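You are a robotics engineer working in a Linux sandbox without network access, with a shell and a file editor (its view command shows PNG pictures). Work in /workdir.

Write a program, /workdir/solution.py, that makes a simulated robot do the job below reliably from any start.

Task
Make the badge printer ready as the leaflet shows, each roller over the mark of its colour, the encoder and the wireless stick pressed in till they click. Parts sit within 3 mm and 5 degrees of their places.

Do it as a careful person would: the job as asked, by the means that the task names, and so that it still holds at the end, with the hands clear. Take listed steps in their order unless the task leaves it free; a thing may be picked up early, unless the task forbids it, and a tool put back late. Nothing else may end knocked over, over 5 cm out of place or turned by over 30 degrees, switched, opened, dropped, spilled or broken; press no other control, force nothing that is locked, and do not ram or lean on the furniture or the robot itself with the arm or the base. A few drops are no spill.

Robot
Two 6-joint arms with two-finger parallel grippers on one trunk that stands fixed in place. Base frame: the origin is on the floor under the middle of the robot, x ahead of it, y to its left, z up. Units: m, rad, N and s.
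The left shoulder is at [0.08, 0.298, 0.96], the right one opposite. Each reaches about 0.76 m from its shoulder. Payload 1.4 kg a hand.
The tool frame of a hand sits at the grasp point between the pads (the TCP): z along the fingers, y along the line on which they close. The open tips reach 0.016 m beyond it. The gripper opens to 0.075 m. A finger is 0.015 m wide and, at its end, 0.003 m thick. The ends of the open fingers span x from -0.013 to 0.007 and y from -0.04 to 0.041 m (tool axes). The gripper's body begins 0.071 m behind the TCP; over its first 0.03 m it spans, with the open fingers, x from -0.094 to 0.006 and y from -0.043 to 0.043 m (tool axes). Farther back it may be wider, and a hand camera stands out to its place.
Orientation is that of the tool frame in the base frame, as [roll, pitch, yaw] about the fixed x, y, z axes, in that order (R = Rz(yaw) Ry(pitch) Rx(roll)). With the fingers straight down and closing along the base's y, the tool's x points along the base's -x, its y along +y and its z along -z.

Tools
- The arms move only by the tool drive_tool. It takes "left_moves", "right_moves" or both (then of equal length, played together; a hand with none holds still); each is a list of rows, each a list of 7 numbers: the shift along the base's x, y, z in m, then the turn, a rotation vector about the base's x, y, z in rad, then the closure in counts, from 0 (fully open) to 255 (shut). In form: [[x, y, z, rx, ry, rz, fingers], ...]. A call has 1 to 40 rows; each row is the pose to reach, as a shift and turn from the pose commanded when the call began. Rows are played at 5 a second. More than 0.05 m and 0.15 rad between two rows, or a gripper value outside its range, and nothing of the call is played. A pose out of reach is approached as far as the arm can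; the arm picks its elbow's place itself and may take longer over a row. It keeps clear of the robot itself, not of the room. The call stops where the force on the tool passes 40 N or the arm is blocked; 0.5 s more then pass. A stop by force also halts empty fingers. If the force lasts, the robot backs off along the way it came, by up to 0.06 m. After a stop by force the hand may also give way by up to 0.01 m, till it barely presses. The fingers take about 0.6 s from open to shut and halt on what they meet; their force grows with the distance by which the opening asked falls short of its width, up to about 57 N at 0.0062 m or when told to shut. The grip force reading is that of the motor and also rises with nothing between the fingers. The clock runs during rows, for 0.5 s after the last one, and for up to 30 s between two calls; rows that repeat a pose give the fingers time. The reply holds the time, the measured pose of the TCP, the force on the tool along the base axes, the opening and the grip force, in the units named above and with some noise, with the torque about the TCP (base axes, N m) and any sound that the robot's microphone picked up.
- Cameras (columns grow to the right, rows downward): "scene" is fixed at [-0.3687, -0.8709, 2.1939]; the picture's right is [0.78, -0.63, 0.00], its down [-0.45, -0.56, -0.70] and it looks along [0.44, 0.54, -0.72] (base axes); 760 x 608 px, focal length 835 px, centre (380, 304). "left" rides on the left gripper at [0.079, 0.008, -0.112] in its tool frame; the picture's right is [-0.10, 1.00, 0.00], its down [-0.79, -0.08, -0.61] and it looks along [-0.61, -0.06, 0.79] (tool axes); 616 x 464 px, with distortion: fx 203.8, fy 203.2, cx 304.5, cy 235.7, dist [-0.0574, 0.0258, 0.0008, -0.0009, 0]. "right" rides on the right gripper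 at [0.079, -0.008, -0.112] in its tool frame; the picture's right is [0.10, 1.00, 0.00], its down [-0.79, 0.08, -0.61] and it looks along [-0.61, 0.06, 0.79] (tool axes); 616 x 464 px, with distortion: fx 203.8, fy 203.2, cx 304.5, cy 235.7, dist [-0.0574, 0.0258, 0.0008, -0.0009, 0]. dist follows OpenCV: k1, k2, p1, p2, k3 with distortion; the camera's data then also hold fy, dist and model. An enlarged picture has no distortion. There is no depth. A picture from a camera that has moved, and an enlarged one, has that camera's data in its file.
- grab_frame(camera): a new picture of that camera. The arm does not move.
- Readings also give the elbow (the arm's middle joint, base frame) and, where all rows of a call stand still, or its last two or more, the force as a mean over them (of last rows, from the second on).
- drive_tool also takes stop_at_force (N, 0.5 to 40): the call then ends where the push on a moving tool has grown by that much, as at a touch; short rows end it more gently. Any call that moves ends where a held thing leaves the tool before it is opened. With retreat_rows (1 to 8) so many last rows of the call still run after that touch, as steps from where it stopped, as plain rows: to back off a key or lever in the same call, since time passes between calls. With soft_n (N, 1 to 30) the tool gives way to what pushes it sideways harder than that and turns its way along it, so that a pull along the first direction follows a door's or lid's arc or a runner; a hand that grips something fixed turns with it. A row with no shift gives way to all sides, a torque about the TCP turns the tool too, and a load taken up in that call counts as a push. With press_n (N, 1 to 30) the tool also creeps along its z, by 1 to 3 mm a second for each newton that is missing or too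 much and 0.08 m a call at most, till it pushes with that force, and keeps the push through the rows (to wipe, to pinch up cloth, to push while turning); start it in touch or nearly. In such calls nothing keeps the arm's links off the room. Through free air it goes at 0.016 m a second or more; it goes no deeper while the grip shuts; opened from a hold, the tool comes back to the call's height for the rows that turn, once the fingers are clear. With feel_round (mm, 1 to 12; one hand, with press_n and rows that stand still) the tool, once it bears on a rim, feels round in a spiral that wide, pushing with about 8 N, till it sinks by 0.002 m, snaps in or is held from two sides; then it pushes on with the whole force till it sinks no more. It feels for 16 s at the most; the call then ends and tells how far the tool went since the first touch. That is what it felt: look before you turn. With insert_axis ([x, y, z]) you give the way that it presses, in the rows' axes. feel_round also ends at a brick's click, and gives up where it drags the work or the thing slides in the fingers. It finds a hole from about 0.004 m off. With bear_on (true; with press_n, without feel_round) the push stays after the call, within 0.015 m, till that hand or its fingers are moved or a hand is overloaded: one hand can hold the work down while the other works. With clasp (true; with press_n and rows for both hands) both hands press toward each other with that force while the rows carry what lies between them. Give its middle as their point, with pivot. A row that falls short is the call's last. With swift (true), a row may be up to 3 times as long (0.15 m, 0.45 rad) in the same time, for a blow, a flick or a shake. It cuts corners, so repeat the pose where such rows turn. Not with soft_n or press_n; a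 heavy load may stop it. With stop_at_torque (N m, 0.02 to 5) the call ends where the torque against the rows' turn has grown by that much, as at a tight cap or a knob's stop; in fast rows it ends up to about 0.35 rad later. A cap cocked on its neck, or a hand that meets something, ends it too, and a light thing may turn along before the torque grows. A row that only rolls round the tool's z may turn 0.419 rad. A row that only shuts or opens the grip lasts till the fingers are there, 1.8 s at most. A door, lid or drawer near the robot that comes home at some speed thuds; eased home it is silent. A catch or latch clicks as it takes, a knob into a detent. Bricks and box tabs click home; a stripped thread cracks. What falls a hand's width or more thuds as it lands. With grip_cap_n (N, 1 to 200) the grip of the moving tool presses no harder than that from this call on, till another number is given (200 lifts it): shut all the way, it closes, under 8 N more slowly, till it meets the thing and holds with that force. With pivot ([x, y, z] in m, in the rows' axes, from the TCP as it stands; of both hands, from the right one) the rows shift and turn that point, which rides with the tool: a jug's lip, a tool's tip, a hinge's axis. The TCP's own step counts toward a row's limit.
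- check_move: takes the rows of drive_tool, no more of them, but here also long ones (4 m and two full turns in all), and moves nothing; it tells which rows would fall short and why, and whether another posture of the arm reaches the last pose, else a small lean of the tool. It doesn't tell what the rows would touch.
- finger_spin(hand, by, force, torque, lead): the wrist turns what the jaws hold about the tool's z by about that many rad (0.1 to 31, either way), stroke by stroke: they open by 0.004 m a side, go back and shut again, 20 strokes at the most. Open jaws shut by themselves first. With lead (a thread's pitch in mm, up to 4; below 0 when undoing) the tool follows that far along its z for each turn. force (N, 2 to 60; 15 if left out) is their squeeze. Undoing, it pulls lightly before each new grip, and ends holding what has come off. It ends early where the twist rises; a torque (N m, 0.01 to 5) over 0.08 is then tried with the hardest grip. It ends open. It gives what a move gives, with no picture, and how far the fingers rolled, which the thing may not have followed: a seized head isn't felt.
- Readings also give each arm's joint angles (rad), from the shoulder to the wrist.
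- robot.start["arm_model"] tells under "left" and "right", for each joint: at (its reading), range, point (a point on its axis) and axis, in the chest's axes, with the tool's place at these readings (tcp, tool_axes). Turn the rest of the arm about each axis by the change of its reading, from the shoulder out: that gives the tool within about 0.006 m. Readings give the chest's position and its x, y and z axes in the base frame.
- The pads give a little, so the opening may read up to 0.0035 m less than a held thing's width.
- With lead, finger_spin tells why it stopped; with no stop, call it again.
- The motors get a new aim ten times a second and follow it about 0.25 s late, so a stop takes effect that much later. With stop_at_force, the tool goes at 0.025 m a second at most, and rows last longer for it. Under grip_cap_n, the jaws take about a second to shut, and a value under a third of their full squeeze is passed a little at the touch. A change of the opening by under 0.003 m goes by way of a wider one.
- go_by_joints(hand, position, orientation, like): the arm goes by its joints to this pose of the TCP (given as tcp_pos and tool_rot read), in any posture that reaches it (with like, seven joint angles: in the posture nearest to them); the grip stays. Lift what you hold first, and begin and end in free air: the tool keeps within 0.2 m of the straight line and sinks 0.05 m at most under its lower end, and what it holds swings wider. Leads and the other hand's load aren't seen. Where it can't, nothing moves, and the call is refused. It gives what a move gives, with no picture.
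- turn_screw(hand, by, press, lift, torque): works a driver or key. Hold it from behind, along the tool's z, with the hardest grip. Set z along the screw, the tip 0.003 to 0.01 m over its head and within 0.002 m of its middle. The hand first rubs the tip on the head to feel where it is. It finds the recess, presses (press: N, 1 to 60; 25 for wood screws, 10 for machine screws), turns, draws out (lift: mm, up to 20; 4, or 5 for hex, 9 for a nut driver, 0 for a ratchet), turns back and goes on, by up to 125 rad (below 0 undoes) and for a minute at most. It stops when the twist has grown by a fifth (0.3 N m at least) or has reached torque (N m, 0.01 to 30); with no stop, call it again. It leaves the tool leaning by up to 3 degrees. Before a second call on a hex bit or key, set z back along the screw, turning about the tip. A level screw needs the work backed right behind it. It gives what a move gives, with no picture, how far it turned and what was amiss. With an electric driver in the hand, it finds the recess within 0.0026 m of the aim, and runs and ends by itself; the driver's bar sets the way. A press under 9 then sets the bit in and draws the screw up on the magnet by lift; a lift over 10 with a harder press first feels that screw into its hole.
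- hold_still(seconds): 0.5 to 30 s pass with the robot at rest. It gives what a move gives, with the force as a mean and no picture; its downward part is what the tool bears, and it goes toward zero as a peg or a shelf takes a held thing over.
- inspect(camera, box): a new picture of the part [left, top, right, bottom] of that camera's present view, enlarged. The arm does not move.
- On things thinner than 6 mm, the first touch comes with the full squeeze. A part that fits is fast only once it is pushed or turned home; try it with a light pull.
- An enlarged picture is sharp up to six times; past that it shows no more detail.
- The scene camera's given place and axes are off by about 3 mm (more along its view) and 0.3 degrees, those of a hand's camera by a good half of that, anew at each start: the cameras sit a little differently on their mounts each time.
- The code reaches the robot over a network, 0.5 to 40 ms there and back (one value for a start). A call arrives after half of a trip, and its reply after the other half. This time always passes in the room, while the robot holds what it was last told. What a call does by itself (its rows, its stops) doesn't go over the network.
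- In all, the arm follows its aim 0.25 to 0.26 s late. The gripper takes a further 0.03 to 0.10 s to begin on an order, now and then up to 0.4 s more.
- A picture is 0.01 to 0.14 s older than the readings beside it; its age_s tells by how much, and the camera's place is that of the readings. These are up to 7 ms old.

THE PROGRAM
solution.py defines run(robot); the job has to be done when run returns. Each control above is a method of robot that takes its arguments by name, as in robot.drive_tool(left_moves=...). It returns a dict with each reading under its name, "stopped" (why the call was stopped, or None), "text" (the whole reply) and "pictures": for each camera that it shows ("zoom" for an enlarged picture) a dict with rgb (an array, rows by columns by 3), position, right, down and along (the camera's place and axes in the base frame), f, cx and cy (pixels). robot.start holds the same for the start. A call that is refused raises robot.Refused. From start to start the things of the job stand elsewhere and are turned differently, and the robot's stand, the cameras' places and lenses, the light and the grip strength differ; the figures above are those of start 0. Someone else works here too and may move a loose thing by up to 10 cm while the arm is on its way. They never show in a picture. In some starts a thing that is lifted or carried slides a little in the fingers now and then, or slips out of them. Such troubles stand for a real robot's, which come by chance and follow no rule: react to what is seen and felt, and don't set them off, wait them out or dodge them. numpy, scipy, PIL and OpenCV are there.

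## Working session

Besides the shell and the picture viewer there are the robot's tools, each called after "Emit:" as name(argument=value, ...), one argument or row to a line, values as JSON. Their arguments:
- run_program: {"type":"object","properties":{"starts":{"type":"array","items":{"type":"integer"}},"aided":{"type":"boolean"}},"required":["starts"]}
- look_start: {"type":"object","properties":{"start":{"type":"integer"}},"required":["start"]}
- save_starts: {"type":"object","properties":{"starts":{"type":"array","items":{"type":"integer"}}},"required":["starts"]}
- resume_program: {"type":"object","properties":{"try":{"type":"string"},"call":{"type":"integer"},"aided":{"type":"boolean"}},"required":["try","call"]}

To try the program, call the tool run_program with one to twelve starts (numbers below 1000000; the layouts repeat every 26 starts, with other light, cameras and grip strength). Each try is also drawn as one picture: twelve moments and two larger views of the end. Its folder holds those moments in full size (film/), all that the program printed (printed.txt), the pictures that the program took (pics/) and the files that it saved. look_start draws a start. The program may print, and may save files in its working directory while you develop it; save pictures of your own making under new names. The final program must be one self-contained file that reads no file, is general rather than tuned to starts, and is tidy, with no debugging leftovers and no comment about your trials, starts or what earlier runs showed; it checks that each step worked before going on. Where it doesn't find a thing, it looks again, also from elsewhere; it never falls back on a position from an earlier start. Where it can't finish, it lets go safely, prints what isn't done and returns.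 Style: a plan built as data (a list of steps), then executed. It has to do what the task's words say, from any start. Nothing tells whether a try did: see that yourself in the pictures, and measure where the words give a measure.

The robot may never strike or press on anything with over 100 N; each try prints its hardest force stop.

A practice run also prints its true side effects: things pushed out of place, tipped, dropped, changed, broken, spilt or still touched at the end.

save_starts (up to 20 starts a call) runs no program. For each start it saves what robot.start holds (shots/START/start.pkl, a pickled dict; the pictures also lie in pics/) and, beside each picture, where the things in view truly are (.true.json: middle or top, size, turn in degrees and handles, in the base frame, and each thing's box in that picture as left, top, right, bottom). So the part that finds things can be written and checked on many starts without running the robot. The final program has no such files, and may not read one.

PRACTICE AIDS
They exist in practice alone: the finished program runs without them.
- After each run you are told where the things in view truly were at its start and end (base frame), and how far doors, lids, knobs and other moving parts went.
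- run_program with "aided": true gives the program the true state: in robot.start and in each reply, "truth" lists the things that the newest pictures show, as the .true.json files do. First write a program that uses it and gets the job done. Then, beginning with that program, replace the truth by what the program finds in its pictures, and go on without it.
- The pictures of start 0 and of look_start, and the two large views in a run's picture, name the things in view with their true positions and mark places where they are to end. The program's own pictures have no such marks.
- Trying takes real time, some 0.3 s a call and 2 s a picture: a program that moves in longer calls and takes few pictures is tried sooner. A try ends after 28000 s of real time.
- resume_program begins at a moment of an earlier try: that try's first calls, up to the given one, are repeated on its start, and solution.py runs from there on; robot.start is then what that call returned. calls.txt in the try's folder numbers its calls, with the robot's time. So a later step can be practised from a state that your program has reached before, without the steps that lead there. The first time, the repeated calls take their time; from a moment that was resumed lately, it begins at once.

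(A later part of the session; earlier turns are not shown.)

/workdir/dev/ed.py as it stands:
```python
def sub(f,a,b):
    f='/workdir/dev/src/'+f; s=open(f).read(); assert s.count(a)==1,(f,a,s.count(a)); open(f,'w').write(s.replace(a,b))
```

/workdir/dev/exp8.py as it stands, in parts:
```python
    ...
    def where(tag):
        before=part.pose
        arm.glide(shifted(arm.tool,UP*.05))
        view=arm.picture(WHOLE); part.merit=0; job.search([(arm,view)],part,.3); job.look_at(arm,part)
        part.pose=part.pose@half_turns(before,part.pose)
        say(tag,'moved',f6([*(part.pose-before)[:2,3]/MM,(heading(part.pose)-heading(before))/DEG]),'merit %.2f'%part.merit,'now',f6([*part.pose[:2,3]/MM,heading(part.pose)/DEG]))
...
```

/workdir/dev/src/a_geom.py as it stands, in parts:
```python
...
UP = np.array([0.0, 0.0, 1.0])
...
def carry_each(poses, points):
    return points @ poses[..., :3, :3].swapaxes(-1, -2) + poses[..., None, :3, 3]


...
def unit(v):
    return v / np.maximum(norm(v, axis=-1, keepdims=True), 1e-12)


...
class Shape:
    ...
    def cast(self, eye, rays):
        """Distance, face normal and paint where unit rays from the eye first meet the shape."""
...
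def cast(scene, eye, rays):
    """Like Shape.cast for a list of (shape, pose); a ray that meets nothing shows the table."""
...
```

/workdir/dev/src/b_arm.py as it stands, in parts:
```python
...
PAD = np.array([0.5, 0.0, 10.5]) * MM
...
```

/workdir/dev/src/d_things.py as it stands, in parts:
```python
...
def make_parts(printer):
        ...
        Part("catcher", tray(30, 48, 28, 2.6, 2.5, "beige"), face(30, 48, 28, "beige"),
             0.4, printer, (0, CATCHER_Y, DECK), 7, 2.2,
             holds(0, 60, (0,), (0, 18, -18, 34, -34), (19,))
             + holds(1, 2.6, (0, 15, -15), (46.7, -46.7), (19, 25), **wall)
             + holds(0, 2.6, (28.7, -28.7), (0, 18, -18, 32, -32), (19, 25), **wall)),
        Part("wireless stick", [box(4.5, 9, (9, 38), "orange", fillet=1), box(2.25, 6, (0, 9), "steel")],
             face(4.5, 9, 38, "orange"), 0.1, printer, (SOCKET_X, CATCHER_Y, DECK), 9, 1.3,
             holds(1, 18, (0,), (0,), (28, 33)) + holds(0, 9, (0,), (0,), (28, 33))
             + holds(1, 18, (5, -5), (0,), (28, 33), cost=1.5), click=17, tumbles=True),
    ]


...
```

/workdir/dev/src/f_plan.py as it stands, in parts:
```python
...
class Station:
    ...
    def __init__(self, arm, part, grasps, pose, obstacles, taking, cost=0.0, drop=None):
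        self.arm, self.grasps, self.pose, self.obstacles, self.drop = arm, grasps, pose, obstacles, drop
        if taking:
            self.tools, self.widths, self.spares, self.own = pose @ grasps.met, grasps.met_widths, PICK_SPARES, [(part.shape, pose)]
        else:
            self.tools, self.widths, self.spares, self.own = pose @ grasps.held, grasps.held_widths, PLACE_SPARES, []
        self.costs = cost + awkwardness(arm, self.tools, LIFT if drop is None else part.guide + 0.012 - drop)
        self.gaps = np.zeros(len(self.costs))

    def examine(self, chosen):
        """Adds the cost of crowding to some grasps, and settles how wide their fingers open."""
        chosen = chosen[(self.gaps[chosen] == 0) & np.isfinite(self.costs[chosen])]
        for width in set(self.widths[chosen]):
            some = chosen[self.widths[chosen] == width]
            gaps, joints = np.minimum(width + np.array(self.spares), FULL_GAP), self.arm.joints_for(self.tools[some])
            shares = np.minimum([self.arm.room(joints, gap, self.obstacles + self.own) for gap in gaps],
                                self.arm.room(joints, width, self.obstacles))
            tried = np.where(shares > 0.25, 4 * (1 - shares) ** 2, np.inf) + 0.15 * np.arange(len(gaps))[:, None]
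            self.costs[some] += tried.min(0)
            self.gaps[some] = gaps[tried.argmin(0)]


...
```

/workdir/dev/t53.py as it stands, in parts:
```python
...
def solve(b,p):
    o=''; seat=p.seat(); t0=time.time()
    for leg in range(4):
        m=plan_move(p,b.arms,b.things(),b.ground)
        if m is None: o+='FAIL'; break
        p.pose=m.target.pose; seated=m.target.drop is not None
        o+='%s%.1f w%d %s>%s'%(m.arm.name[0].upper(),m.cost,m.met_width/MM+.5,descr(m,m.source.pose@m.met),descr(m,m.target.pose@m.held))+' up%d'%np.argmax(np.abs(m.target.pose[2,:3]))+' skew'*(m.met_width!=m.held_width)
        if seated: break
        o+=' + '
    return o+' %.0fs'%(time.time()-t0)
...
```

```bash
cd /workdir/dev; sed -i "s/' skew'\*(m.met_width!=m.held_width)/' skew'*int(m.met_width!=m.held_width)/" t53.py
(python t53.py known; python t53.py 'wireless stick' 0 1 2 3 5) > o1.txt 2>&1 & (python t53.py encoder 0 1 2; python t53.py hopper 0 1 2;  python t53.py 'card stack' 0 1) > o2.txt 2>&1; wait; cat o1.txt o2.txt | cut -c1-200
```

```text
[ 0.47 -0.11] [ 0.58 -0.07]
R6.3 w56 t40d/b95>t40d/b113 up2 + R1.0 w22 t35d/b95>t35d/b47 up2 9s
R3.1 w20 t0d/b102>t90d/b77 up2 13s
0 wireless stick [0.44 0.1 ] up [0. 1. 0.] z->-112 R4.6 w9 t45d/b88>t45u/b53 up2 + L0.0 w18 t0d/b74>t0d/b50 up2 7s
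0 wireless stick [0.44 0.3 ] up [0. 1. 0.] z->-157 L6.4 w9 t40d/b130>t50u/b104 up2 + L0.0 w9 t0d/b92>t0d/b71 up2 14s
0 wireless stick [0.36 0.2 ] up [-1.  0.  0.] z->-67 R5.7 w18 t45d/b46>t45u/b49 up2 + L0.0 w9 t0d/b112>t0d/b66 up2 6s
1 wireless stick [0.42 0.03] up [-1.  0.  0.] z->180 R5.6 w18 t45d/b95>t45u/b73 up2 + L0.0 w9 t0d/b58>t0d/b70 up2 7s
1 wireless stick [0.3  0.13] up [0. 1. 0.] z->22 L5.0 w9 t0d/b103>t0d/b111 up1 + L2.5 w9 t50d/b111>t40u/b56 up2 9s
1 wireless stick [0.32 0.18] up [0. 1. 0.] z->-45 L5.0 w9 t0d/b97>t0d/b111 up1 + L2.5 w9 t50d/b108>t40u/b56 up2 8s
2 wireless stick [0.43 0.07] up [-1.  0.  0.] z->-135 L3.2 w18 t30u/b73>t60d/b113 up2 3s
2 wireless stick [0.45 0.14] up [-1.  0.  0.] z->157 L6.9 w18 t40d/b123>t50u/b65 up2 + L0.0 w9 t10u/b60>t10u/b50 up2 14s
2 wireless stick [ 0.43 -0.01] up [0. 1. 0.] z->180 L2.5 w9 t50d/b103>t40u/b55 up2 0s
3 wireless stick [ 0.45 -0.15] up [0. 1. 0.] z->-67 R4.4 w9 t0d/b80>t0d/b70 up1 + L1.9 w9 t20u/b49>t70d/b54 up2 9s
3 wireless stick [ 0.45 -0.08] up [-1.  0.  0.] z->-45 R7.4 w18 t0d/b70>t0d/b77 up0 + R3.2 w18 t20u/b57>t70d/b45 up2 10s
3 wireless stick [ 0.47 -0.15] up [0. 1. 0.] z->-90 R4.4 w9 t0d/b69>t0d/b70 up1 + L1.9 w9 t20u/b49>t70d/b54 up2 9s
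5 wireless stick [ 0.43 -0.  ] up [0. 1. 0.] z->67 L5.2 w9 t0d/b51>t0d/b49 up1 + L2.7 w9 t50d/b80>t40u/b42 up2 8s
5 wireless stick [0.43 0.05] up [-1.  0.  0.] z->-45 FAIL 5s
5 wireless stick [0.41 0.17] up [0. 1. 0.] z->157 L5.2 w9 t0d/b89>t0d/b92 up1 + L2.7 w9 t50d/b105>t40u/b42 up2 10s
0 encoder [0.31 0.25] up [-1.  0.  0.] z->-22 L5.0 w18 t20u/b84>t70d/b125 up2 6s
0 encoder [0.31 0.3 ] up [-1.  0.  0.] z->-112 L3.2 w18 t40u/b124>t50d/b109 up2 2s
0 encoder [0.39 0.25] up [-1.  0.  0.] z->180 L5.1 w18 t0d/b97>t0d/b102 up0 + L2.6 w18 t40u/b105>t50d/b109 up2 6s
1 encoder [0.45 0.53] up [-1.  0.  0.] z->-90 L5.1 w18 t0d/b61>t0d/b64 up0 + L2.6 w18 t40u/b69>t50d/b105 up2 7s
1 encoder [0.37 0.48] up [0. 1. 0.] z->22 L4.9 w30 t0d/b78>t0d/b95 up1 + L2.4 w30 t35u/b94>t55d/b56 up2 7s
1 encoder [0.4 0.5] up [0. 1. 0.] z->-22 L4.9 w30 t0d/b73>t0d/b90 up1 + L2.4 w30 t35u/b87>t55d/b56 up2 7s
2 encoder [0.43 0.07] up [-1.  0.  0.] z->157 R2.6 w18 t40u/b54>t50d/b52 up2 0s
2 encoder [ 0.48 -0.06] up [-1.  0.  0.] z->-67 R6.7 w22 t10u/b68>t0d/b58 up0 skew + R2.6 w18 t40u/b62>t50d/b52 up2 5s
2 encoder [ 0.43 -0.03] up [0. 1. 0.] z->-22 R8.9 w32 t0d/b51>t0d/b64 up1 skew + L4.3 w30 t35u/b75>t55d/b29 up2 10s
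0 hopper [ 0.56 -0.07] up [0. 1. 0.] z->180 L2.6 w2 t90d/b70>t20d/b44 up2 0s
0 hopper [ 0.56 -0.05] up [0. 1. 0.] z->180 L2.5 w2 t90d/b77>t25d/b48 up2 0s
0 hopper [ 0.51 -0.05] up [-1.  0.  0.] z->90 R6.3 w35 t21u/b45>t85d/b72 up2 skew 11s
1 hopper [ 0.72 -0.15] up [-1.  0.  0.] z->180 R6.7 w31 t55d/b64>t35u/b58 up2 + R1.2 w2 t35d/b87>t35d/b51 up2 9s
1 hopper [ 0.57 -0.12] up [0. 1. 0.] z->-157 L3.1 w2 t90d/b49>t30d/b66 up2 5s
1 hopper [ 0.62 -0.17] up [0. 1. 0.] z->67 L8.8 w36 t76d/b59>t45u/b112 up2 skew + L1.2 w2 t30d/b105>t30d/b43 up2 9s
2 hopper [ 0.4  -0.31] up [-1.  0.  0.] z->-45 R2.5 w2 t25u/b56>t65d/b98 up2 0s
2 hopper [ 0.43 -0.28] up [-1.  0.  0.] z->180 R5.9 w31 t0d/b90>t0d/b82 up0 + R1.7 w2 t45u/b79>t45d/b80 up2 8s
2 hopper [ 0.4  -0.31] up [0. 1. 0.] z->-90 R2.4 w60 t30d/b94>t60u/b36 up2 0s
0 card stack [ 0.54 -0.17] up [ 0. -1.  0.] z->-112 R4.2 w57 t25u/b70>t65d/b50 up2 skew 29s
0 card stack [ 0.59 -0.17] up [ 0. -1.  0.] z->-135 R4.8 w54 t25d/b53>t25d/b88 up1 + L1.9 w54 t55u/b47>t35d/b46 up2 24s
0 card stack [ 0.54 -0.05] up [0. 1. 0.] z->-135 R4.6 w54 t20d/b48>t20d/b77 up1 + L1.9 w54 t55u/b59>t35d/b46 up2 19s
1 card stack [0.37 0.05] up [-1.  0.  0.] z->-67 R3.3 w20 t0d/b47>t90d/b81 up2 7s
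1 card stack [0.32 0.  ] up [0. 1. 0.] z->22 R2.8 w54 t5u/b54>t85d/b74 up2 1s
1 card stack [ 0.37 -0.05] up [0. 1. 0.] z->-67 R1.9 w54 t30u/b88>t60d/b52 up2 1s
```

```bash
cd /workdir/dev; python - <<'E'
from ed import sub
sub('f_plan.py','''        self.arm, self.grasps, self.pose, self.obstacles, self.drop = arm, grasps, pose, obstacles, drop
''','''        self.arm, self.part, self.grasps, self.pose, self.obstacles, self.drop = arm, part, grasps, pose, obstacles, drop
''')
sub('f_plan.py','''    def examine(self, chosen):
''','''    def roofed(self, chosen, gap):
        """Whether the part lies over a fingertip in some grasps, so that the hand cannot come and go from above."""
        eye = self.pose[:3, 3] + 3 * UP
        rays = carry_each(self.tools[chosen], PAD + np.outer((0.5, -0.5), (0, gap, 0))).reshape(-1, 3) - eye
        return np.any((cast([(self.part.shape, self.pose)], eye, unit(rays))[0] < norm(rays, axis=1)).reshape(-1, 2), 1)

    def examine(self, chosen):
''')
sub('f_plan.py','''            self.costs[some] += tried.min(0)
''','''            self.costs[some] += np.where(self.roofed(some, gaps[0] + 0.003), np.inf, tried.min(0))
''')
sub('d_things.py','''(28, 33), cost=1.5), click=17, tumbles=True),''','''(28, 33), cost=1.5), click=17, stances=(90, -90), tumbles=True),''')
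E
(python t53.py known; python t53.py 'wireless stick' 0 1 2 3 5) > o1.txt 2>&1 & (python t53.py hopper 0 1 2;  python t53.py 'card stack' 0 1) > o2.txt 2>&1; wait; cat o1.txt o2.txt | cut -c1-200
```

```text
[ 0.47 -0.11] [ 0.58 -0.07]
R6.3 w56 t40d/b95>t40d/b113 up2 + R1.0 w22 t35d/b95>t35d/b47 up2 9s
R7.2 w20 t50u/b97>t40d/b100 up1 + R2.5 w54 t15u/b59>t75d/b49 up2 30s
0 wireless stick [0.41 0.3 ] up [ 0. -1.  0.] z->-135 L5.3 w9 t50d/b129>t40u/b44 up2 5s
0 wireless stick [0.44 0.33] up [ 0. -1.  0.] z->-90 L9.1 w9 t0d/b90>t0d/b103 up1 + L4.1 w9 t50d/b102>t40u/b44 up2 13s
0 wireless stick [0.44 0.28] up [0. 1. 0.] z->90 L9.1 w9 t0d/b90>t0d/b98 up1 + L4.1 w9 t50d/b101>t40u/b44 up2 13s
1 wireless stick [0.4  0.08] up [-1.  0.  0.] z->-112 L4.3 w18 t35u/b48>t55d/b128 up2 5s
1 wireless stick [0.32 0.03] up [0. 1. 0.] z->157 L4.9 w9 t45d/b134>t45u/b53 up2 9s
1 wireless stick [0.37 0.03] up [0. 1. 0.] z->-22 R5.4 w9 t0d/b68>t0d/b59 up1 + L2.5 w9 t50d/b96>t40u/b56 up2 8s
2 wireless stick [0.4  0.07] up [-1.  0.  0.] z->22 L9.1 w18 t0d/b63>t0d/b55 up0 + R3.2 w18 t20u/b63>t70d/b45 up2 9s
2 wireless stick [ 0.45 -0.01] up [-1.  0.  0.] z->-67 R7.4 w18 t5d/b48>t5d/b58 up0 + R3.2 w18 t20u/b54>t70d/b45 up2 10s
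2 wireless stick [0.48 0.14] up [0. 1. 0.] z->180 L2.9 w9 t50d/b123>t40u/b55 up2 0s
3 wireless stick [ 0.4  -0.03] up [ 0. -1.  0.] z->112 L2.5 w9 t50d/b116>t40u/b55 up2 0s
3 wireless stick [ 0.42 -0.08] up [-1.  0.  0.] z->-135 R7.4 w18 t0d/b70>t0d/b75 up0 + R3.2 w18 t20u/b76>t70d/b45 up2 11s
3 wireless stick [ 0.45 -0.1 ] up [ 0. -1.  0.] z->112 L2.5 w9 t50d/b92>t40u/b55 up2 0s
5 wireless stick [0.36 0.02] up [ 0. -1.  0.] z->0 L5.2 w9 t5u/b54>t5u/b80 up1 + L2.7 w9 t50d/b86>t40u/b42 up2 8s
5 wireless stick [0.38 0.02] up [-1.  0.  0.] z->135 FAIL 5s
5 wireless stick [0.48 0.17] up [0. 1. 0.] z->-112 L3.1 w9 t50d/b60>t40u/b42 up2 2s
0 hopper [ 0.56 -0.07] up [0. 1. 0.] z->180 R4.5 w60 t25d/b58>t25d/b88 up1 + L1.3 w60 t60u/b58>t30d/b47 up2 12s
0 hopper [ 0.56 -0.05] up [0. 1. 0.] z->180 R4.5 w60 t25d/b52>t25d/b88 up1 + L1.3 w60 t60u/b58>t30d/b47 up2 12s
0 hopper [ 0.51 -0.05] up [-1.  0.  0.] z->90 R6.3 w35 t21u/b45>t85d/b72 up2 skew 16s
1 hopper [ 0.72 -0.15] up [-1.  0.  0.] z->180 R6.7 w31 t55d/b64>t35u/b58 up2 + R1.2 w2 t35d/b87>t35d/b51 up2 11s
1 hopper [ 0.57 -0.12] up [0. 1. 0.] z->-157 R4.5 w60 t20d/b57>t20d/b54 up1 + R1.5 w60 t40u/b59>t50d/b47 up2 11s
1 hopper [ 0.62 -0.17] up [0. 1. 0.] z->67 L8.8 w36 t76d/b59>t45u/b112 up2 skew + L1.2 w2 t30d/b105>t30d/b43 up2 11s
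2 hopper [ 0.4  -0.31] up [-1.  0.  0.] z->-45 R3.4 w31 t15u/b66>t75d/b113 up2 4s
2 hopper [ 0.43 -0.28] up [-1.  0.  0.] z->180 R6.9 w31 t0d/b90>t0d/b90 up0 + R2.8 w31 t60u/b109>t30d/b64 up2 12s
2 hopper [ 0.4  -0.31] up [0. 1. 0.] z->-90 R2.4 w60 t30d/b94>t60u/b36 up2 0s
0 card stack [ 0.54 -0.17] up [ 0. -1.  0.] z->-112 R4.2 w57 t25u/b70>t65d/b50 up2 skew 32s
0 card stack [ 0.59 -0.17] up [ 0. -1.  0.] z->-135 R4.8 w54 t25d/b53>t25d/b88 up1 + L1.9 w54 t55u/b47>t35d/b46 up2 23s
0 card stack [ 0.54 -0.05] up [0. 1. 0.] z->-135 R4.6 w54 t20d/b48>t20d/b77 up1 + L1.9 w54 t55u/b59>t35d/b46 up2 18s
1 card stack [0.37 0.05] up [-1.  0.  0.] z->-67 L6.6 w20 t50u/b99>t40d/b77 up1 + R1.9 w54 t30u/b48>t60d/b52 up2 16s
1 card stack [0.32 0.  ] up [0. 1. 0.] z->22 R2.8 w54 t5u/b54>t85d/b74 up2 1s
1 card stack [ 0.37 -0.05] up [0. 1. 0.] z->-67 R1.9 w54 t30u/b88>t60d/b52 up2 1s
```

```bash
cd /workdir/dev; ls; wc -l src/*.py; cat mk.sh
```

```text
aided.py
bundle.py
col.py
devlog.py
ed.py
exp1.py
exp10.py
exp2.py
exp3.py
exp4.py
exp5.py
exp6.py
exp7.py
exp8.py
exp9.py
fake.py
fr.py
h_job_old.py
kin0.py
kin1.py
lay.py
layouts.json
leaflets.json
lib.py
m1.png
m2.png
mk.sh
models_p.py
models_q.py
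mont.py
o1.txt
o2.txt
ov.png
ov.py
ov0.png
ov1.png
ov12.png
ov16.png
ov4.png
ov8.png
ov_012_start2.png
ov_015_start0.png
ov_015_start5.png
ov_015_start9.png
rv.py
sh11.png
sh15.png
sh19.png
sh7.png
sh8.png
sim.py
src
src_bak1
src_bak2
src_bak3
src_bak4
src_bak5
t1.py
t10.py
t11.py
t12.py
t13.py
t14.py
t15.py
t16.py
t17.py
t18.py
t19.py
t2.pkl
t2.py
t20.py
t21.py
t22.pkl
t22.py
t23.py
t24.py
t25.py
t26.py
t27.py
t28.py
t29.py
t3.pkl
t3.py
t30.py
t31.py
t32.py
t33.py
t34.py
t35.py
t36.py
t37.py
t38.py
t39.py
t4.py
t40.py
t41.py
t42.py
t43.py
t44.py
t45.py
t46.py
t47.py
t48.py
t49.py
t5.py
t50.py
t51.py
t52.py
t53.py
t6.py
t7.py
t8.py
t9.py
top.py
tri.py
   261 src/a_geom.py
   115 src/b_arm.py
   216 src/c_vision.py
   191 src/d_things.py
   345 src/e_motion.py
   228 src/f_plan.py
   122 src/f_shove.py
   258 src/g_find.py
   378 src/h_job.py
  2114 total
#!/bin/bash
# usage: mk.sh extra.py...
cd /workdir/dev
python - "$@" <<'P'
import sys,glob,json
s=''.join(open(f).read() for f in sorted(glob.glob('src/*.py')))
for f in sys.argv[1:]:
    if f=='aided.py':
        L={int(k):{n:[*e['centre'][:2],e['yaw']] for n,e in v.items()} for k,v in json.load(open('layouts.json')).items()}
        L[4].update({'badge printer':[.58,.13,-90],'stick stand':L[4]['wireless stick']}); L[8]['badge printer']=[.53,.18,-90]
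        s+='\nLAY='+repr(L)+'\n'
    s+='\n'+open(f).read()
open('../solution.py','w').write(s); compile(s,'s','exec')
P
```

```bash
cd /workdir/dev; cat src/a_geom.py src/b_arm.py src/c_vision.py
```

```text
from contextlib import suppress
from copy import copy
from functools import lru_cache
from heapq import heappop, heappush
from itertools import islice, product, takewhile

import cv2
import numpy as np
from numpy.linalg import inv, norm

MM = 1e-3
DEG = np.pi / 180
UP = np.array([0.0, 0.0, 1.0])
TABLE = 0.74


# ---------------------------------------------------------------- rigid motions

def turn(vector):
    """Rotation matrix of a rotation vector."""
    return cv2.Rodrigues(np.asarray(vector, float))[0]


def unturn(rotation):
    """Rotation vector of a rotation matrix."""
    m = rotation[:3, :3]
    axis = 0.5 * np.array([m[2, 1] - m[1, 2], m[0, 2] - m[2, 0], m[1, 0] - m[0, 1]])
    sine, cosine = norm(axis), 0.5 * (np.trace(m) - 1)
    if cosine < -0.99:
        return cv2.Rodrigues(np.ascontiguousarray(m))[0].ravel()
    return axis * (np.arctan2(sine, cosine) / sine if sine > 1e-12 else 1.0)


def frame(place=(0, 0, 0), rotation=None):
    pose = np.eye(4)
    pose[:3, 3] = place
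    if rotation is not None:
        pose[:3, :3] = rotation
    return pose


def flat(x, y, z, yaw=0.0):
    """Pose of something that stands level."""
    return frame((x, y, z), turn((0, 0, yaw)))


def nudge(step):
    """Pose of a six-vector: a shift, then a rotation vector."""
    return frame(step[:3], turn(step[3:]))


def offset(a, b):
    """The six-vector that leads from pose a to pose b, in the axes of a."""
    d = inv(a) @ b
    return np.r_[d[:3, 3], unturn(d)]


def adjoint(pose):
    """Carries six-vectors from the axes of a pose to those of its parent."""
    r, (x, y, z) = pose[:3, :3], pose[:3, 3]
    a = np.zeros((6, 6))
    a[:3, :3] = a[3:, 3:] = r
    a[:3, 3:] = np.array([[0, -z, y], [z, 0, -x], [-y, x, 0]]) @ r
    return a


def carry(pose, points):
    return np.asarray(points) @ pose[:3, :3].T + pose[:3, 3]


def carry_each(poses, points):
    return points @ poses[..., :3, :3].swapaxes(-1, -2) + poses[..., None, :3, 3]


def shifted(pose, shift):
    return frame(pose[:3, 3] + shift, pose[:3, :3])


def heading(pose):
    return np.arctan2(pose[1, 0], pose[0, 0])


def unit(v):
    return v / np.maximum(norm(v, axis=-1, keepdims=True), 1e-12)


def spread(mm, degrees):
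    """Covariance of a six-vector from standard deviations."""
    return np.diag(np.r_[np.ones(3) * mm * MM, np.ones(3) * degrees * DEG] ** 2)


# ---------------------------------------------------------------- shapes

# Colours relative to the table top; None where the colour is not known.
PAINTS = {
    "table": (1.0, 1.0, 1.0), "deck": (0.34, 0.34, 0.37), "black": (0.2, 0.2, 0.21),
    "grey": (0.62, 0.64, 0.7), "slate": (0.38, 0.42, 0.48), "beige": (1.2, 1.18, 1.13),
    "white": (1.3, 1.3, 1.3), "teal": (0.24, 0.8, 0.85), "red": (1.08, 0.3, 0.27),
    "blue": (0.3, 0.68, 1.28), "yellow": (1.35, 1.12, 0.3), "gold": (1.0, 0.78, 0.25),
    "orange": (1.3, 0.65, 0.15), "wood": (0.98, 0.72, 0.48), "purple": (0.8, 0.27, 0.65),
    "cyan": (0.2, 0.85, 1.15), "pink": (1.0, 0.2, 0.55), "olive": (0.62, 0.7, 0.56),
    "steel": None,
}
PAINT_NAMES = list(PAINTS)
PAINT_RGB = np.array([c or (np.nan,) * 3 for c in PAINTS.values()])


class Solid:
    """A convex outline (mm) drawn out along one of the axes; it may taper to a second outline."""

    def __init__(self, outline, axis, span, paint, fillet=0.0, smooth=False, taper=None):
        count = len(outline)
        across = [k for k in range(3) if k != axis]
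        low, high = np.zeros((2, count, 3))
        low[:, across], high[:, across] = outline, outline if taper is None else taper
        low[:, axis], high[:, axis] = min(span), max(span)
        low, high = low * MM, high * MM
        walls = unit(np.cross(np.roll(low, -1, 0) - low, high - low))
        walls *= np.sign(np.sum(walls * (low - low.mean(0)), 1))[:, None]
        cap = np.tile(np.eye(3)[axis], (count, 1))
        self.corners = np.r_[low, high]
        self.normals = np.r_[walls, -cap[:1], cap[:1]]
        self.levels = np.sum(self.normals * np.r_[low, low[:1], high[:1]], 1)
        self.paint, self.fillet = PAINT_NAMES.index(paint), fillet * MM
        none = np.zeros((count, 1))
        self.edges = np.r_[np.c_[low, high, walls, np.roll(walls, 1, 0), none + smooth],
                           np.c_[low, np.roll(low, -1, 0), walls, -cap, none],
                           np.c_[high, np.roll(high, -1, 0), walls, cap, none]]

    def moved(self, pose):
        solid, r, e = copy(self), pose[:3, :3].T, self.edges
        solid.corners, solid.normals = carry(pose, self.corners), self.normals @ r
        solid.levels = self.levels + solid.normals @ pose[:3, 3]
        solid.edges = np.c_[carry(pose, e[:, :3]), carry(pose, e[:, 3:6]), e[:, 6:9] @ r, e[:, 9:12] @ r, e[:, 12:]]
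        return solid


def span(extent):
    return (-extent, extent) if np.isscalar(extent) else extent


def box(x, y, z, paint, **more):
    """A box; each extent is a half width or a pair of bounds."""
    (x0, x1), (y0, y1) = span(x), span(y)
    return Solid([(x0, y0), (x1, y0), (x1, y1), (x0, y1)], 2, span(z), paint, **more)


def rod(axis, centre, radius, extent, paint, sides=20):
    angles = (np.arange(sides) + 0.5) * 2 * np.pi / sides
    outline = np.c_[np.cos(angles), np.sin(angles)] * radius * 1.006 + centre
    return Solid(outline, axis, span(extent), paint, smooth=True)


def both(extent):
    return [extent, (-extent[1], -extent[0])]


def lip(inner, width, z, bevel, side, centre=0.0):
    """Outline of a wall that is bevelled on its inner side."""
    points = [(inner, z[0]), (inner + width, z[0]), (inner + width, z[1]),
              (inner + bevel[0], z[1]), (inner, z[1] - bevel[1])]
    return [(centre + side * u, v) for u, v in points]


def rim(x, y, half_x, half_y, width, z, bevel, paint):
    """Four bevelled walls round an opening."""
    along_x = (x - half_x - width, x + half_x + width)
    along_y = (y - half_y - width, y + half_y + width)
    return ([Solid(lip(half_x, width, z, bevel, s, x), 1, along_y, paint) for s in (1, -1)]
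            + [Solid(lip(half_y, width, z, bevel, s, y), 0, along_x, paint) for s in (1, -1)])


class Shape:
    """A rigid union of convex solids."""

    def __init__(self, solids):
        self.solids = solids
        self.normals = np.concatenate([s.normals for s in solids]).astype(np.float32)
        self.levels = np.concatenate([s.levels for s in solids]).astype(np.float32)
        sizes = [len(s.levels) for s in solids]
        self.first = np.cumsum([0] + sizes[:-1])
        self.owner = np.repeat(np.arange(len(solids)), sizes)
        self.paints = np.array([s.paint for s in solids])
        self.corners = np.concatenate([s.corners for s in solids])
        self.low, self.high = self.corners.min(0), self.corners.max(0)
        self.middle = (self.low + self.high) / 2
        self.radius = norm(self.high - self.low) / 2
        pieces = []
        for solid in solids:
            for edge in solid.edges:
                a, b = edge[:3], edge[3:6]
                length = norm(b - a)
                if length < 0.4 * MM + 2 * solid.fillet:
                    continue
                trim = solid.fillet / length
                cuts = np.linspace(trim, 1 - trim, int(length / 0.02) + 2)[:, None]
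                ends = a + cuts * (b - a)
                pieces += [np.r_[p, q, edge[6:], solid.fillet] for p, q in zip(ends, ends[1:])]
        self.edges = np.array(pieces)

    def cast(self, eye, rays):
        """Distance, face normal and paint where unit rays from the eye first meet the shape."""
        distance = np.full(len(rays), np.inf)
        normal, paint = np.zeros((len(rays), 3)), np.zeros(len(rays), int)
        towards = self.middle - eye
        near = np.flatnonzero(towards @ towards - (rays @ towards) ** 2 < self.radius ** 2)
        if len(near):
            slope = self.normals @ rays[near].T.astype(np.float32)
            slope[np.abs(slope) < 1e-9] = 1e-9
            reach = (self.levels - self.normals @ eye).astype(np.float32)[:, None] / slope
            entries = np.where(slope < 0, reach, -np.inf)
            enter = np.maximum.reduceat(entries, self.first)
            leave = np.minimum.reduceat(np.where(slope > 0, reach, np.inf), self.first)
            enter[(enter > leave) | (enter < 0)] = np.inf
            solid, nearest = enter.argmin(0), enter.min(0)
            face = np.where(self.owner[:, None] == solid, entries, -np.inf).argmax(0)
            distance[near], normal[near], paint[near] = nearest, self.normals[face], self.paints[solid]
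        return distance, normal, paint

    def gap(self, points):
        """Lower bound of the distance of points from the shape; negative inside."""
        heights = self.normals @ points.T.astype(np.float32) - self.levels[:, None]
        return np.maximum.reduceat(heights, self.first).min(0)

    def skin(self, point, reach):
        """Points on the surface round a point."""
        found = []
        for solid in self.solids:
            low, high = solid.corners.min(0), solid.corners.max(0)
            marks = [np.linspace(a, b, int((b - a) / 0.002) + 2) for a, b in zip(low, high)]
            points = np.stack(np.meshgrid(*marks), -1).reshape(-1, 3)
            found.append(points[norm(points - point, axis=1) < reach])
        points = np.concatenate(found)
        return points[np.abs(self.gap(points)) < 0.1 * MM].astype(np.float32)


def cast(scene, eye, rays):
    """Like Shape.cast for a list of (shape, pose); a ray that meets nothing shows the table."""
    distance = np.full(len(rays), np.inf)
    normal, paint = np.tile(UP, (len(rays), 1)), np.zeros(len(rays), int)
    for shape, pose in scene:
        r = pose[:3, :3]
        d, n, p = shape.cast((eye - pose[:3, 3]) @ r, rays @ r)
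        nearer = d < distance
        distance[nearer], normal[nearer], paint[nearer] = d[nearer], n[nearer] @ r.T, p[nearer]
    return distance, normal, paint


def room(points, radii, wanted, obstacles):
    """For each set of balls, the least share of its wanted room that a ball has (at most 1)."""
    share = np.minimum((points[..., 2] - TABLE - radii) / wanted, 1.0)
    radii, wanted = np.broadcast_to(radii, share.shape), np.broadcast_to(wanted, share.shape)
    low, high = points.reshape(-1, 3).min(0), points.reshape(-1, 3).max(0)
    for shape, pose in obstacles:
        middle = carry(pose, shape.middle)
        if norm(middle - np.clip(middle, low, high)) < shape.radius + 0.08:
            local = carry(inv(pose), points)
            near = np.all(np.abs(local - shape.middle) < (shape.high - shape.low) / 2 + (radii + wanted)[..., None], -1)
            if near.any():
                share[near] = np.minimum(share[near], (shape.gap(local[near]) - radii[near]) / wanted[near])
    return share.min(-1)


# ---------------------------------------------------------------- the arms

SIDES = {"left": 1, "right": -1}
SHOULDER = np.array([0.06, 0.3, 0.96])
SHOULDER_OFFSET, UPPER_ARM, FOREARM, WRIST = 0.02, 0.264, 0.2523, 0.074
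TOOL_OFFSET = np.array([0.044, 0.0, 0.1664])
# Joint angles are counted from the arm that stands straight up, about these axes.
JOINT_AXES = (2, 1, 1, 1, 0, 2)
JOINT_LOW = np.array([-2.58, -1.536, 0.0, -1.295, -1.536, -2.059])
JOINT_HIGH = np.array([2.58, 2.059, 2.814, 1.776, 1.536, 2.059])
FULL_GAP = 0.075
PAD = np.array([0.5, 0.0, 10.5]) * MM


def spin(axis, angles):
    """Poses turned by some angles about one of the axes."""
    i, j = (axis + 1) % 3, (axis + 2) % 3
    poses = np.tile(np.eye(4), np.shape(angles) + (1, 1))
    poses[..., i, i] = poses[..., j, j] = np.cos(angles)
    poses[..., j, i], poses[..., i, j] = np.sin(angles), -np.sin(angles)
    return poses


def links(side, joints):
    """The frames behind each of the six joints, and that of the tool."""
    steps = (SHOULDER * (1, side, 1), (SHOULDER_OFFSET, 0, 0), (0, 0, UPPER_ARM),
             (0, 0, FOREARM), (0, 0, WRIST), (0, 0, 0))
    pose, frames = np.eye(4), []
    for k, (step, axis) in enumerate(zip(steps, JOINT_AXES)):
        pose = pose @ frame(step) @ spin(axis, joints[..., k])
        frames.append(pose)
    return frames + [pose @ frame(TOOL_OFFSET)]


def twists(frames):
    """The six-vectors by which the joints move the hand, in the axes of the room."""
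    return np.array([adjoint(pose)[:, 3 + axis] for pose, axis in zip(frames, JOINT_AXES)]).T


def postures(side, poses):
    """Joint angles for tool poses; out of reach, the elbow is straight."""
    r, place = poses[..., :3, :3], poses[..., :3, 3]
    wrist = place - r @ TOOL_OFFSET - SHOULDER * (1, side, 1)
    swing = np.arctan2(wrist[..., 1], wrist[..., 0])
    outward = np.stack([np.cos(swing), np.sin(swing), 0 * swing], -1)
    across = np.cross(UP, outward)
    lean = np.sum(r[..., 2] * across, -1)
    link = unit(r[..., 2] - lean[..., None] * across)
    hub = wrist - WRIST * link
    out, height = np.sum(hub * outward, -1) - SHOULDER_OFFSET, hub[..., 2]
    cosine = (out ** 2 + height ** 2 - UPPER_ARM ** 2 - FOREARM ** 2) / (2 * UPPER_ARM * FOREARM)
    bend = np.arccos(np.clip(cosine, -1, 1))
    lift = np.arctan2(out, height) - np.arctan2(FOREARM * np.sin(bend), UPPER_ARM + FOREARM * np.cos(bend))
    pitch = np.arctan2(np.sum(link * outward, -1), link[..., 2]) % (2 * np.pi)
    x0 = np.cross(across, link)
    roll = np.arctan2(np.sum(r[..., 0] * np.cross(r[..., 2], x0), -1), np.sum(r[..., 0] * x0, -1))
    return np.stack([swing, lift, bend, pitch - lift - bend, -np.arcsin(np.clip(lean, -1, 1)), roll], -1)


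def strain(joints):
    """The cost of postures near a joint's end or at full stretch; infinite where too near."""
    room = np.minimum(joints - JOINT_LOW, JOINT_HIGH - joints) / DEG
    least, easy = np.array([5, 5, 18, 5, 5, 5]), np.array([15, 15, 48, 15, 15, 15])
    cost = np.clip((easy - room) / (easy - least), 0, None) ** 2 @ (1, 1, 4, 1, 1, 1)
    return np.where(np.all(room > least, -1), cost, np.inf)


def hand_rotation(yaw, tilt, roll=0.0):
    """The tool's axes, with the fingers leaning toward yaw by tilt; unless it is rolled, the camera looks that way."""
    return turn((0, 0, yaw)) @ turn((0, -tilt, 0)) @ np.diag([-1.0, 1.0, -1.0]) @ turn((0, 0, roll))


def from_angles(angles):
    roll, pitch, yaw = angles
    return turn((0, 0, yaw)) @ turn((0, pitch, 0)) @ turn((roll, 0, 0))


def to_angles(r):
    return [float(np.arctan2(r[2, 1], r[2, 2])), float(-np.arcsin(np.clip(r[2, 0], -1, 1))),
            float(np.arctan2(r[1, 0], r[0, 0]))]


# Cuts through a shut finger, from the root to the tip: z, the bounds in x, the bounds in y (mm).
FINGER = np.array([(-62, -94, 6, 4, 25), (-51, -56, 5.6, 4, 25.2), (-10.5, -29.4, 6.5, 0.9, 7.3), (16, -5.1, 6, 0, 2.9)])
HAND_BODY = Shape([box((-96, 8), 62, (-88, -50), "black"), rod(2, (-44, 0), 30, (-200, -88), "black", 8)])


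@lru_cache(maxsize=None)
def fingers(gap_mm):
    """The outer parts of both fingers at an opening."""
    def cut(row, side):
        _, x0, x1, y0, y1 = row
        return [(x, side * (y + gap_mm / 2)) for x, y in ((x0, y0), (x1, y0), (x1, y1), (x0, y1))]
    shape = Shape([Solid(cut(a, side), 2, (a[0], b[0]), "black", taper=cut(b, side))
                   for a, b in zip(FINGER[1:], FINGER[2:]) for side in (1, -1)])
    heights = shape.edges[:, [2, 5]]
    shape.edges = shape.edges[(np.ptp(heights, axis=1) > 0.1 * MM) | (heights[:, 0] > 0.015)]
    return shape


@lru_cache(maxsize=None)
def hand_balls(gap_mm):
    """Balls that outline the hand: place in the tool's axes, radius, and the room each should have."""
    balls = []
    for z in (16, 12, 8, 3, -3, -10.5, -19, -28, -39, -51, -57):
        x0, x1, *faces = (np.interp(z, FINGER[:, 0], FINGER[:, k]) for k in range(1, 5))
        for x in np.linspace(x0, x1, 3 + (z < 5) + (z < -15)):
            balls += [(x, side * (y + gap_mm / 2), z, 0, 2.5 + 0.05 * (16 - z)) for y in faces for side in (1, -1)]
    half = max(43, 25 + gap_mm / 2)
    balls += [(x, y, z, 0, 8) for x in np.linspace(-96, 8, 5) for y in np.linspace(-half, half, 5) for z in (-62, -88)]
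    balls += [(x, 0, -121, 7, 8) for x in (10, 35, 60)] + [(86, y, -121, 16, 9) for y in (-9, 9)]
    balls += [(-44, 0, -105, 32, 10), (-44, 0, -135, 32, 10), (-44, 0, -166, 42, 12)]
    return np.array(balls) * MM


# ---------------------------------------------------------------- fitting shapes to pictures

def tint(colours):
    """The hue and saturation of colours, whatever their brightness."""
    logs = np.log(colours + np.float32(6))
    return logs - logs.mean(-1, keepdims=True)


PAINT_TINTS = np.nan_to_num(tint(PAINT_RGB * 110))


def likeness(tints, paints, lenience=1.0):
    """How well tints suit paints, from 0 to 1; gloss and shade may weaken a tint."""
    wanted = PAINT_TINTS[paints]
    size = norm(wanted, axis=-1)
    share = np.clip(np.sum(tints * wanted, -1) / (size ** 2 + 1e-6), 0.5, 1.25)
    return 1 / (1 + (norm(tints - share[..., None] * wanted, axis=-1) / (0.26 + 0.1 * size) / lenience) ** 4)


def table_tint(rgb):
    """The commonest tint in the brighter half of a picture."""
    colours = cv2.blur(rgb, (5, 5))[::6, ::6].reshape(-1, 3).astype(np.float32)
    tints = tint(colours[colours.sum(1) >= np.median(colours.sum(1))])
    best = np.median(tints, 0)
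    for width in (0.1, 0.05, 0.03):
        best = np.average(tints, 0, np.exp(-0.5 * np.sum((tints - best) ** 2, 1) / width ** 2) + 1e-9)
    return best


class View:
    """A picture without distortion, the pose of its camera, and the tint that grey has in it."""

    def __init__(self, picture, pose=None, grey=None):
        self.rgb = picture["rgb"]
        self.grey = table_tint(self.rgb) if grey is None else grey
        self.f = picture["f"]
        self.centre = np.array([picture["cx"], picture["cy"]]) - 0.5
        self.size = np.array(self.rgb.shape[1::-1])
        self.pose = camera_pose(picture) if pose is None else pose
        self.soft = cv2.GaussianBlur(self.rgb.astype(np.float32), (0, 0), 0.6)

    def project(self, points):
        """Pixels and depths of points."""
        local = (points - self.pose[:3, 3]) @ self.pose[:3, :3]
        depth = local[..., 2]
        return self.f * local[..., :2] / np.maximum(depth, 1e-4)[..., None] + self.centre, depth

    def rays(self, pixels):
        return unit(np.c_[(pixels - self.centre) / self.f, np.ones(len(pixels))]) @ self.pose[:3, :3].T

    def holds(self, pixels, margin=0):
        return np.all((pixels > margin) & (pixels < self.size - 1 - margin), -1)

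    def sample(self, pixels):
        grid = pixels.reshape(len(pixels), -1, 2).astype(np.float32)
        colours = cv2.remap(self.soft, grid, None, cv2.INTER_LINEAR, borderMode=cv2.BORDER_REPLICATE)
        return colours.reshape(pixels.shape[:-1] + (3,))


def camera_pose(picture):
    u, _, v = np.linalg.svd(np.array([picture["right"], picture["down"], picture["along"]]).T)
    return frame(picture["position"], u @ v)


class Strokes:
    """The short pieces of a shape's edges that a view should show."""

    def __init__(self, view, shape, pose, others=(), length=14.0, most=700):
        self.view = view
        eye = view.pose[:3, 3]
        e = shape.edges
        a, b = carry(pose, e[:, :3]), carry(pose, e[:, 3:6])
        n1, n2 = e[:, 6:9] @ pose[:3, :3].T, e[:, 9:12] @ pose[:3, :3].T
        facing1, facing2 = np.sum(n1 * (eye - a), 1) > 0, np.sum(n2 * (eye - a), 1) > 0
        contour = facing1 != facing2
        (pa, da), (pb, db) = view.project(a), view.project(b)
        keep = contour | (facing1 & facing2 & (e[:, 12] == 0) & (e[:, 13] < 0.7 * MM))
        keep &= (np.minimum(da, db) > 0.02) & (view.holds(pa) | view.holds(pb))
        keep &= norm(pb - pa, axis=1) > 1.5
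        keep = np.flatnonzero(keep)
        pixels = norm(pb - pa, axis=1)[keep]
        length = max(length, pixels.sum() / (2 * most))
        counts = np.maximum(np.round(pixels / length), 1).astype(int)
        index = np.repeat(keep, counts)
        parts = np.repeat(counts, counts)
        share = (np.arange(len(index)) - np.repeat(np.cumsum(counts) - counts, counts) + 0.5) / parts
        points = a[index] + share[:, None] * (b - a)[index]
        tangent = unit((pb - pa)[index])
        normal = np.c_[-tangent[:, 1], tangent[:, 0]]
        at = view.project(points)[0]
        rays = view.rays(np.r_[at, at + 0.4 * normal, at - 0.4 * normal])
        distance, face, paint = (x.reshape((3, len(at)) + x.shape[1:])
                                 for x in cast([(shape, pose), *others], eye, rays))
        own = norm(points - eye, axis=1)
        slack = 0.3 * MM + 4 * own / view.f
        seam = (paint[1] == paint[2]) & (np.sum(face[1] * face[2], 1) > 0.93)
        seam &= np.abs(np.minimum(distance[1], 9) - np.minimum(distance[2], 9)) < slack
        shown = (distance[0] > own - 0.3 * MM) & ~seam & view.holds(at, 3)

        sides = n1[index] + n2[index]
        outward = unit(np.cross((b - a)[index], points - eye))
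        outward *= np.sign(np.sum(outward * sides, 1))[:, None]
        rounding = np.where(contour[index, None], outward - sides, unit(sides) - sides)
        points = points + rounding * (e[index, 13] * (e[index, 12] == 0))[:, None]
        shade = 0.55 + 0.45 * np.clip(face[..., 2], 0, 1)
        colour = PAINT_RGB[paint] * shade[..., None]
        step = np.nan_to_num((colour[1] - colour[2]) / (colour[1] + colour[2]).mean(1, keepdims=True))

        self.points, self.tangent, self.normal = points[shown], tangent[shown], normal[shown]
        self.step = step[shown]
        self.paints, self.known = paint[1:, shown], np.isfinite(distance[1:, shown])
        self.length = (norm(pb - pa, axis=1)[index] / parts)[shown]
        self.weight = np.clip(self.length / length, 0.2, 1.0)
        self.at, depth = view.project(self.points)
        # How each stroke moves in the picture for a nudge of the shape in its own axes.
        rows = np.zeros((len(depth), 2, 3))
        rows[:, 0, 0] = rows[:, 1, 1] = view.f
        rows[:, :, 2] = view.centre - self.at
        rows = rows / depth[:, None, None] @ view.pose[:3, :3].T @ pose[:3, :3]
        local = carry(inv(pose), self.points)
        self.flow = np.concatenate([rows, np.cross(local[:, None], rows)], 2)
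        self.slopes = np.einsum("nk,nkj->nj", self.normal, self.flow)

    def edges(self, reach, keep=5):
        """Offsets and strengths (0 to 1) of the best edges across each stroke."""
        if not len(self.at):
            return np.zeros((2, 0, keep))
        across = np.arange(-reach - 2, reach + 3)
        along = np.linspace(-0.42, 0.42, 7) * self.length[:, None]
        grid = (self.at[:, None, None] + across[None, :, None, None] * self.normal[:, None, None]
                + along[:, None, :, None] * self.tangent[:, None, None])
        profile = self.view.sample(grid).mean(2)
        change = profile[:, 2:] - profile[:, :-2]
        size = norm(change, axis=2) + 1e-6
        left, middle, right = size[:, :-2], size[:, 1:-1], size[:, 2:]
        peak = (middle > left) & (middle >= right)
        place = across[2:-2] + 0.5 * (left - right) / np.minimum(left - 2 * middle + right, -1e-6)
        contrast = middle / (profile[:, 2:-2].mean(2) + 25)
        agreement = np.einsum("nkc,nc->nk", change[:, 1:-1], unit(self.step)) / middle
        trust = np.clip(norm(self.step, axis=1) / 0.5, 0, 0.92)[:, None]
        strength = peak * contrast ** 2 / (contrast ** 2 + 0.07 ** 2)
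        strength *= 1 - trust + trust * np.clip((agreement - 0.1) / 0.65, 0, 1)
        tints = np.pad(tint(profile) - self.view.grey, ((0, 0), (1, 1), (0, 0)), "edge")
        for side, paints, known in zip((tints[:, 6:], tints[:, :-6]), self.paints, self.known):
            strength[known] *= 0.15 + 0.85 * likeness(side[known], paints[known, None])
        best = np.argsort(-strength, 1)[:, :keep]
        return np.take_along_axis(np.where(peak, place, 0), best, 1), np.take_along_axis(strength, best, 1)


class Fit:
    """A fitted pose, what the pictures tell about it, and the share of edges that were seen."""

    def __init__(self, pose, information=None, quality=0.0, count=0.0):
        self.pose, self.quality, self.count = pose, quality, count
        self.information = np.zeros((6, 6)) if information is None else information
        self.merit = quality * count / (count + 3)


def settle(steps, slopes, weight, places, strengths, mean, precision, widths):
    """Improves several guesses of a nudge at once, pulling strokes onto the nearest edges."""
    for width in widths:
        miss = places - (steps @ slopes.T)[:, :, None]
        likely = strengths * np.exp(-0.5 * (miss / width) ** 2)
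        total = likely.sum(2) + 0.12
        pull = weight / total / max(width, 0.8) ** 2
        share = likely.sum(2) * pull
        information = np.einsum("hn,ni,nj->hij", share, slopes, slopes, optimize=True)
        push = ((likely * places).sum(2) * pull) @ slopes + 4 * precision @ mean
        steps = np.linalg.solve(information + 4 * precision, push[..., None])[..., 0]
    away = steps - mean
    score = np.log(total / 0.12) @ weight - 2 * np.einsum("hi,ij,hj->h", away, precision, away)
    return steps, score, information, np.minimum(likely.sum(2), 1)


def align(views, shape, prior, covariance, others=(), start=None, rounds=3, guesses=1500):
    """Fits a shape to the edges in some views, from a prior pose with its covariance."""
    random = np.random.default_rng(0)
    covariance = covariance + spread(0.01, 0.002)
    precision = inv(covariance)
    root = np.linalg.cholesky(covariance)
    fit = Fit(prior if start is None else start)
    for left in range(rounds - 1, -1, -1):
        strokes = [Strokes(view, shape, fit.pose, others) for view in views]
        slopes = np.concatenate([s.slopes for s in strokes])
        weight = np.concatenate([s.weight for s in strokes])
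        if len(slopes) < 6:
            return Fit(fit.pose)
        scale = (0.12, 0.4, 1.0)[min(left, 2)]
        scatter = scale * np.percentile(norm(slopes @ root, axis=1), 75)
        reach = int(np.clip(3 * scatter + 3, 4, 45))
        places, strengths = np.concatenate([s.edges(reach, 4 + reach // 8) for s in strokes], 1)
        steps = np.zeros((1, 6))
        width = np.clip(scatter / 3, 1.2, 5.0)
        if left and scatter > 1.0:
            bins = np.arange(-reach, reach + 1)
            table = (strengths[:, None] * np.exp(-0.5 * ((places[:, None] - bins[:, None]) / width) ** 2)).max(2)
            tried = random.normal(size=(guesses, 6)) @ root.T * scale
            cells = np.clip(np.round(tried @ slopes.T).astype(int) + reach, 0, 2 * reach)
            order = np.argsort(-table[np.arange(len(slopes)), cells] @ weight)
            steps = np.r_[steps, tried[order[:15]]]
        widths = np.r_[np.geomspace(width, 0.8, 6), 0.8]
        steps, score, information, seen = settle(
            steps, slopes, weight, places, strengths, offset(fit.pose, prior), precision, widths)
        best = score.argmax()
        fit = Fit(fit.pose @ nudge(steps[best]), information[best] / 4,
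                  seen[best] @ weight / weight.sum(), seen[best] @ weight)
    return fit


def align_widely(views, shape, prior, covariance, others):
    """Like align, for a doubt so wide that it takes several starts."""
    starts = np.random.default_rng(0).multivariate_normal(np.zeros(6), covariance, 14)
    return max((align(views, shape, prior, covariance, others, start=prior @ nudge(start), rounds=4) for start in starts),
               key=lambda fit: fit.merit)
```

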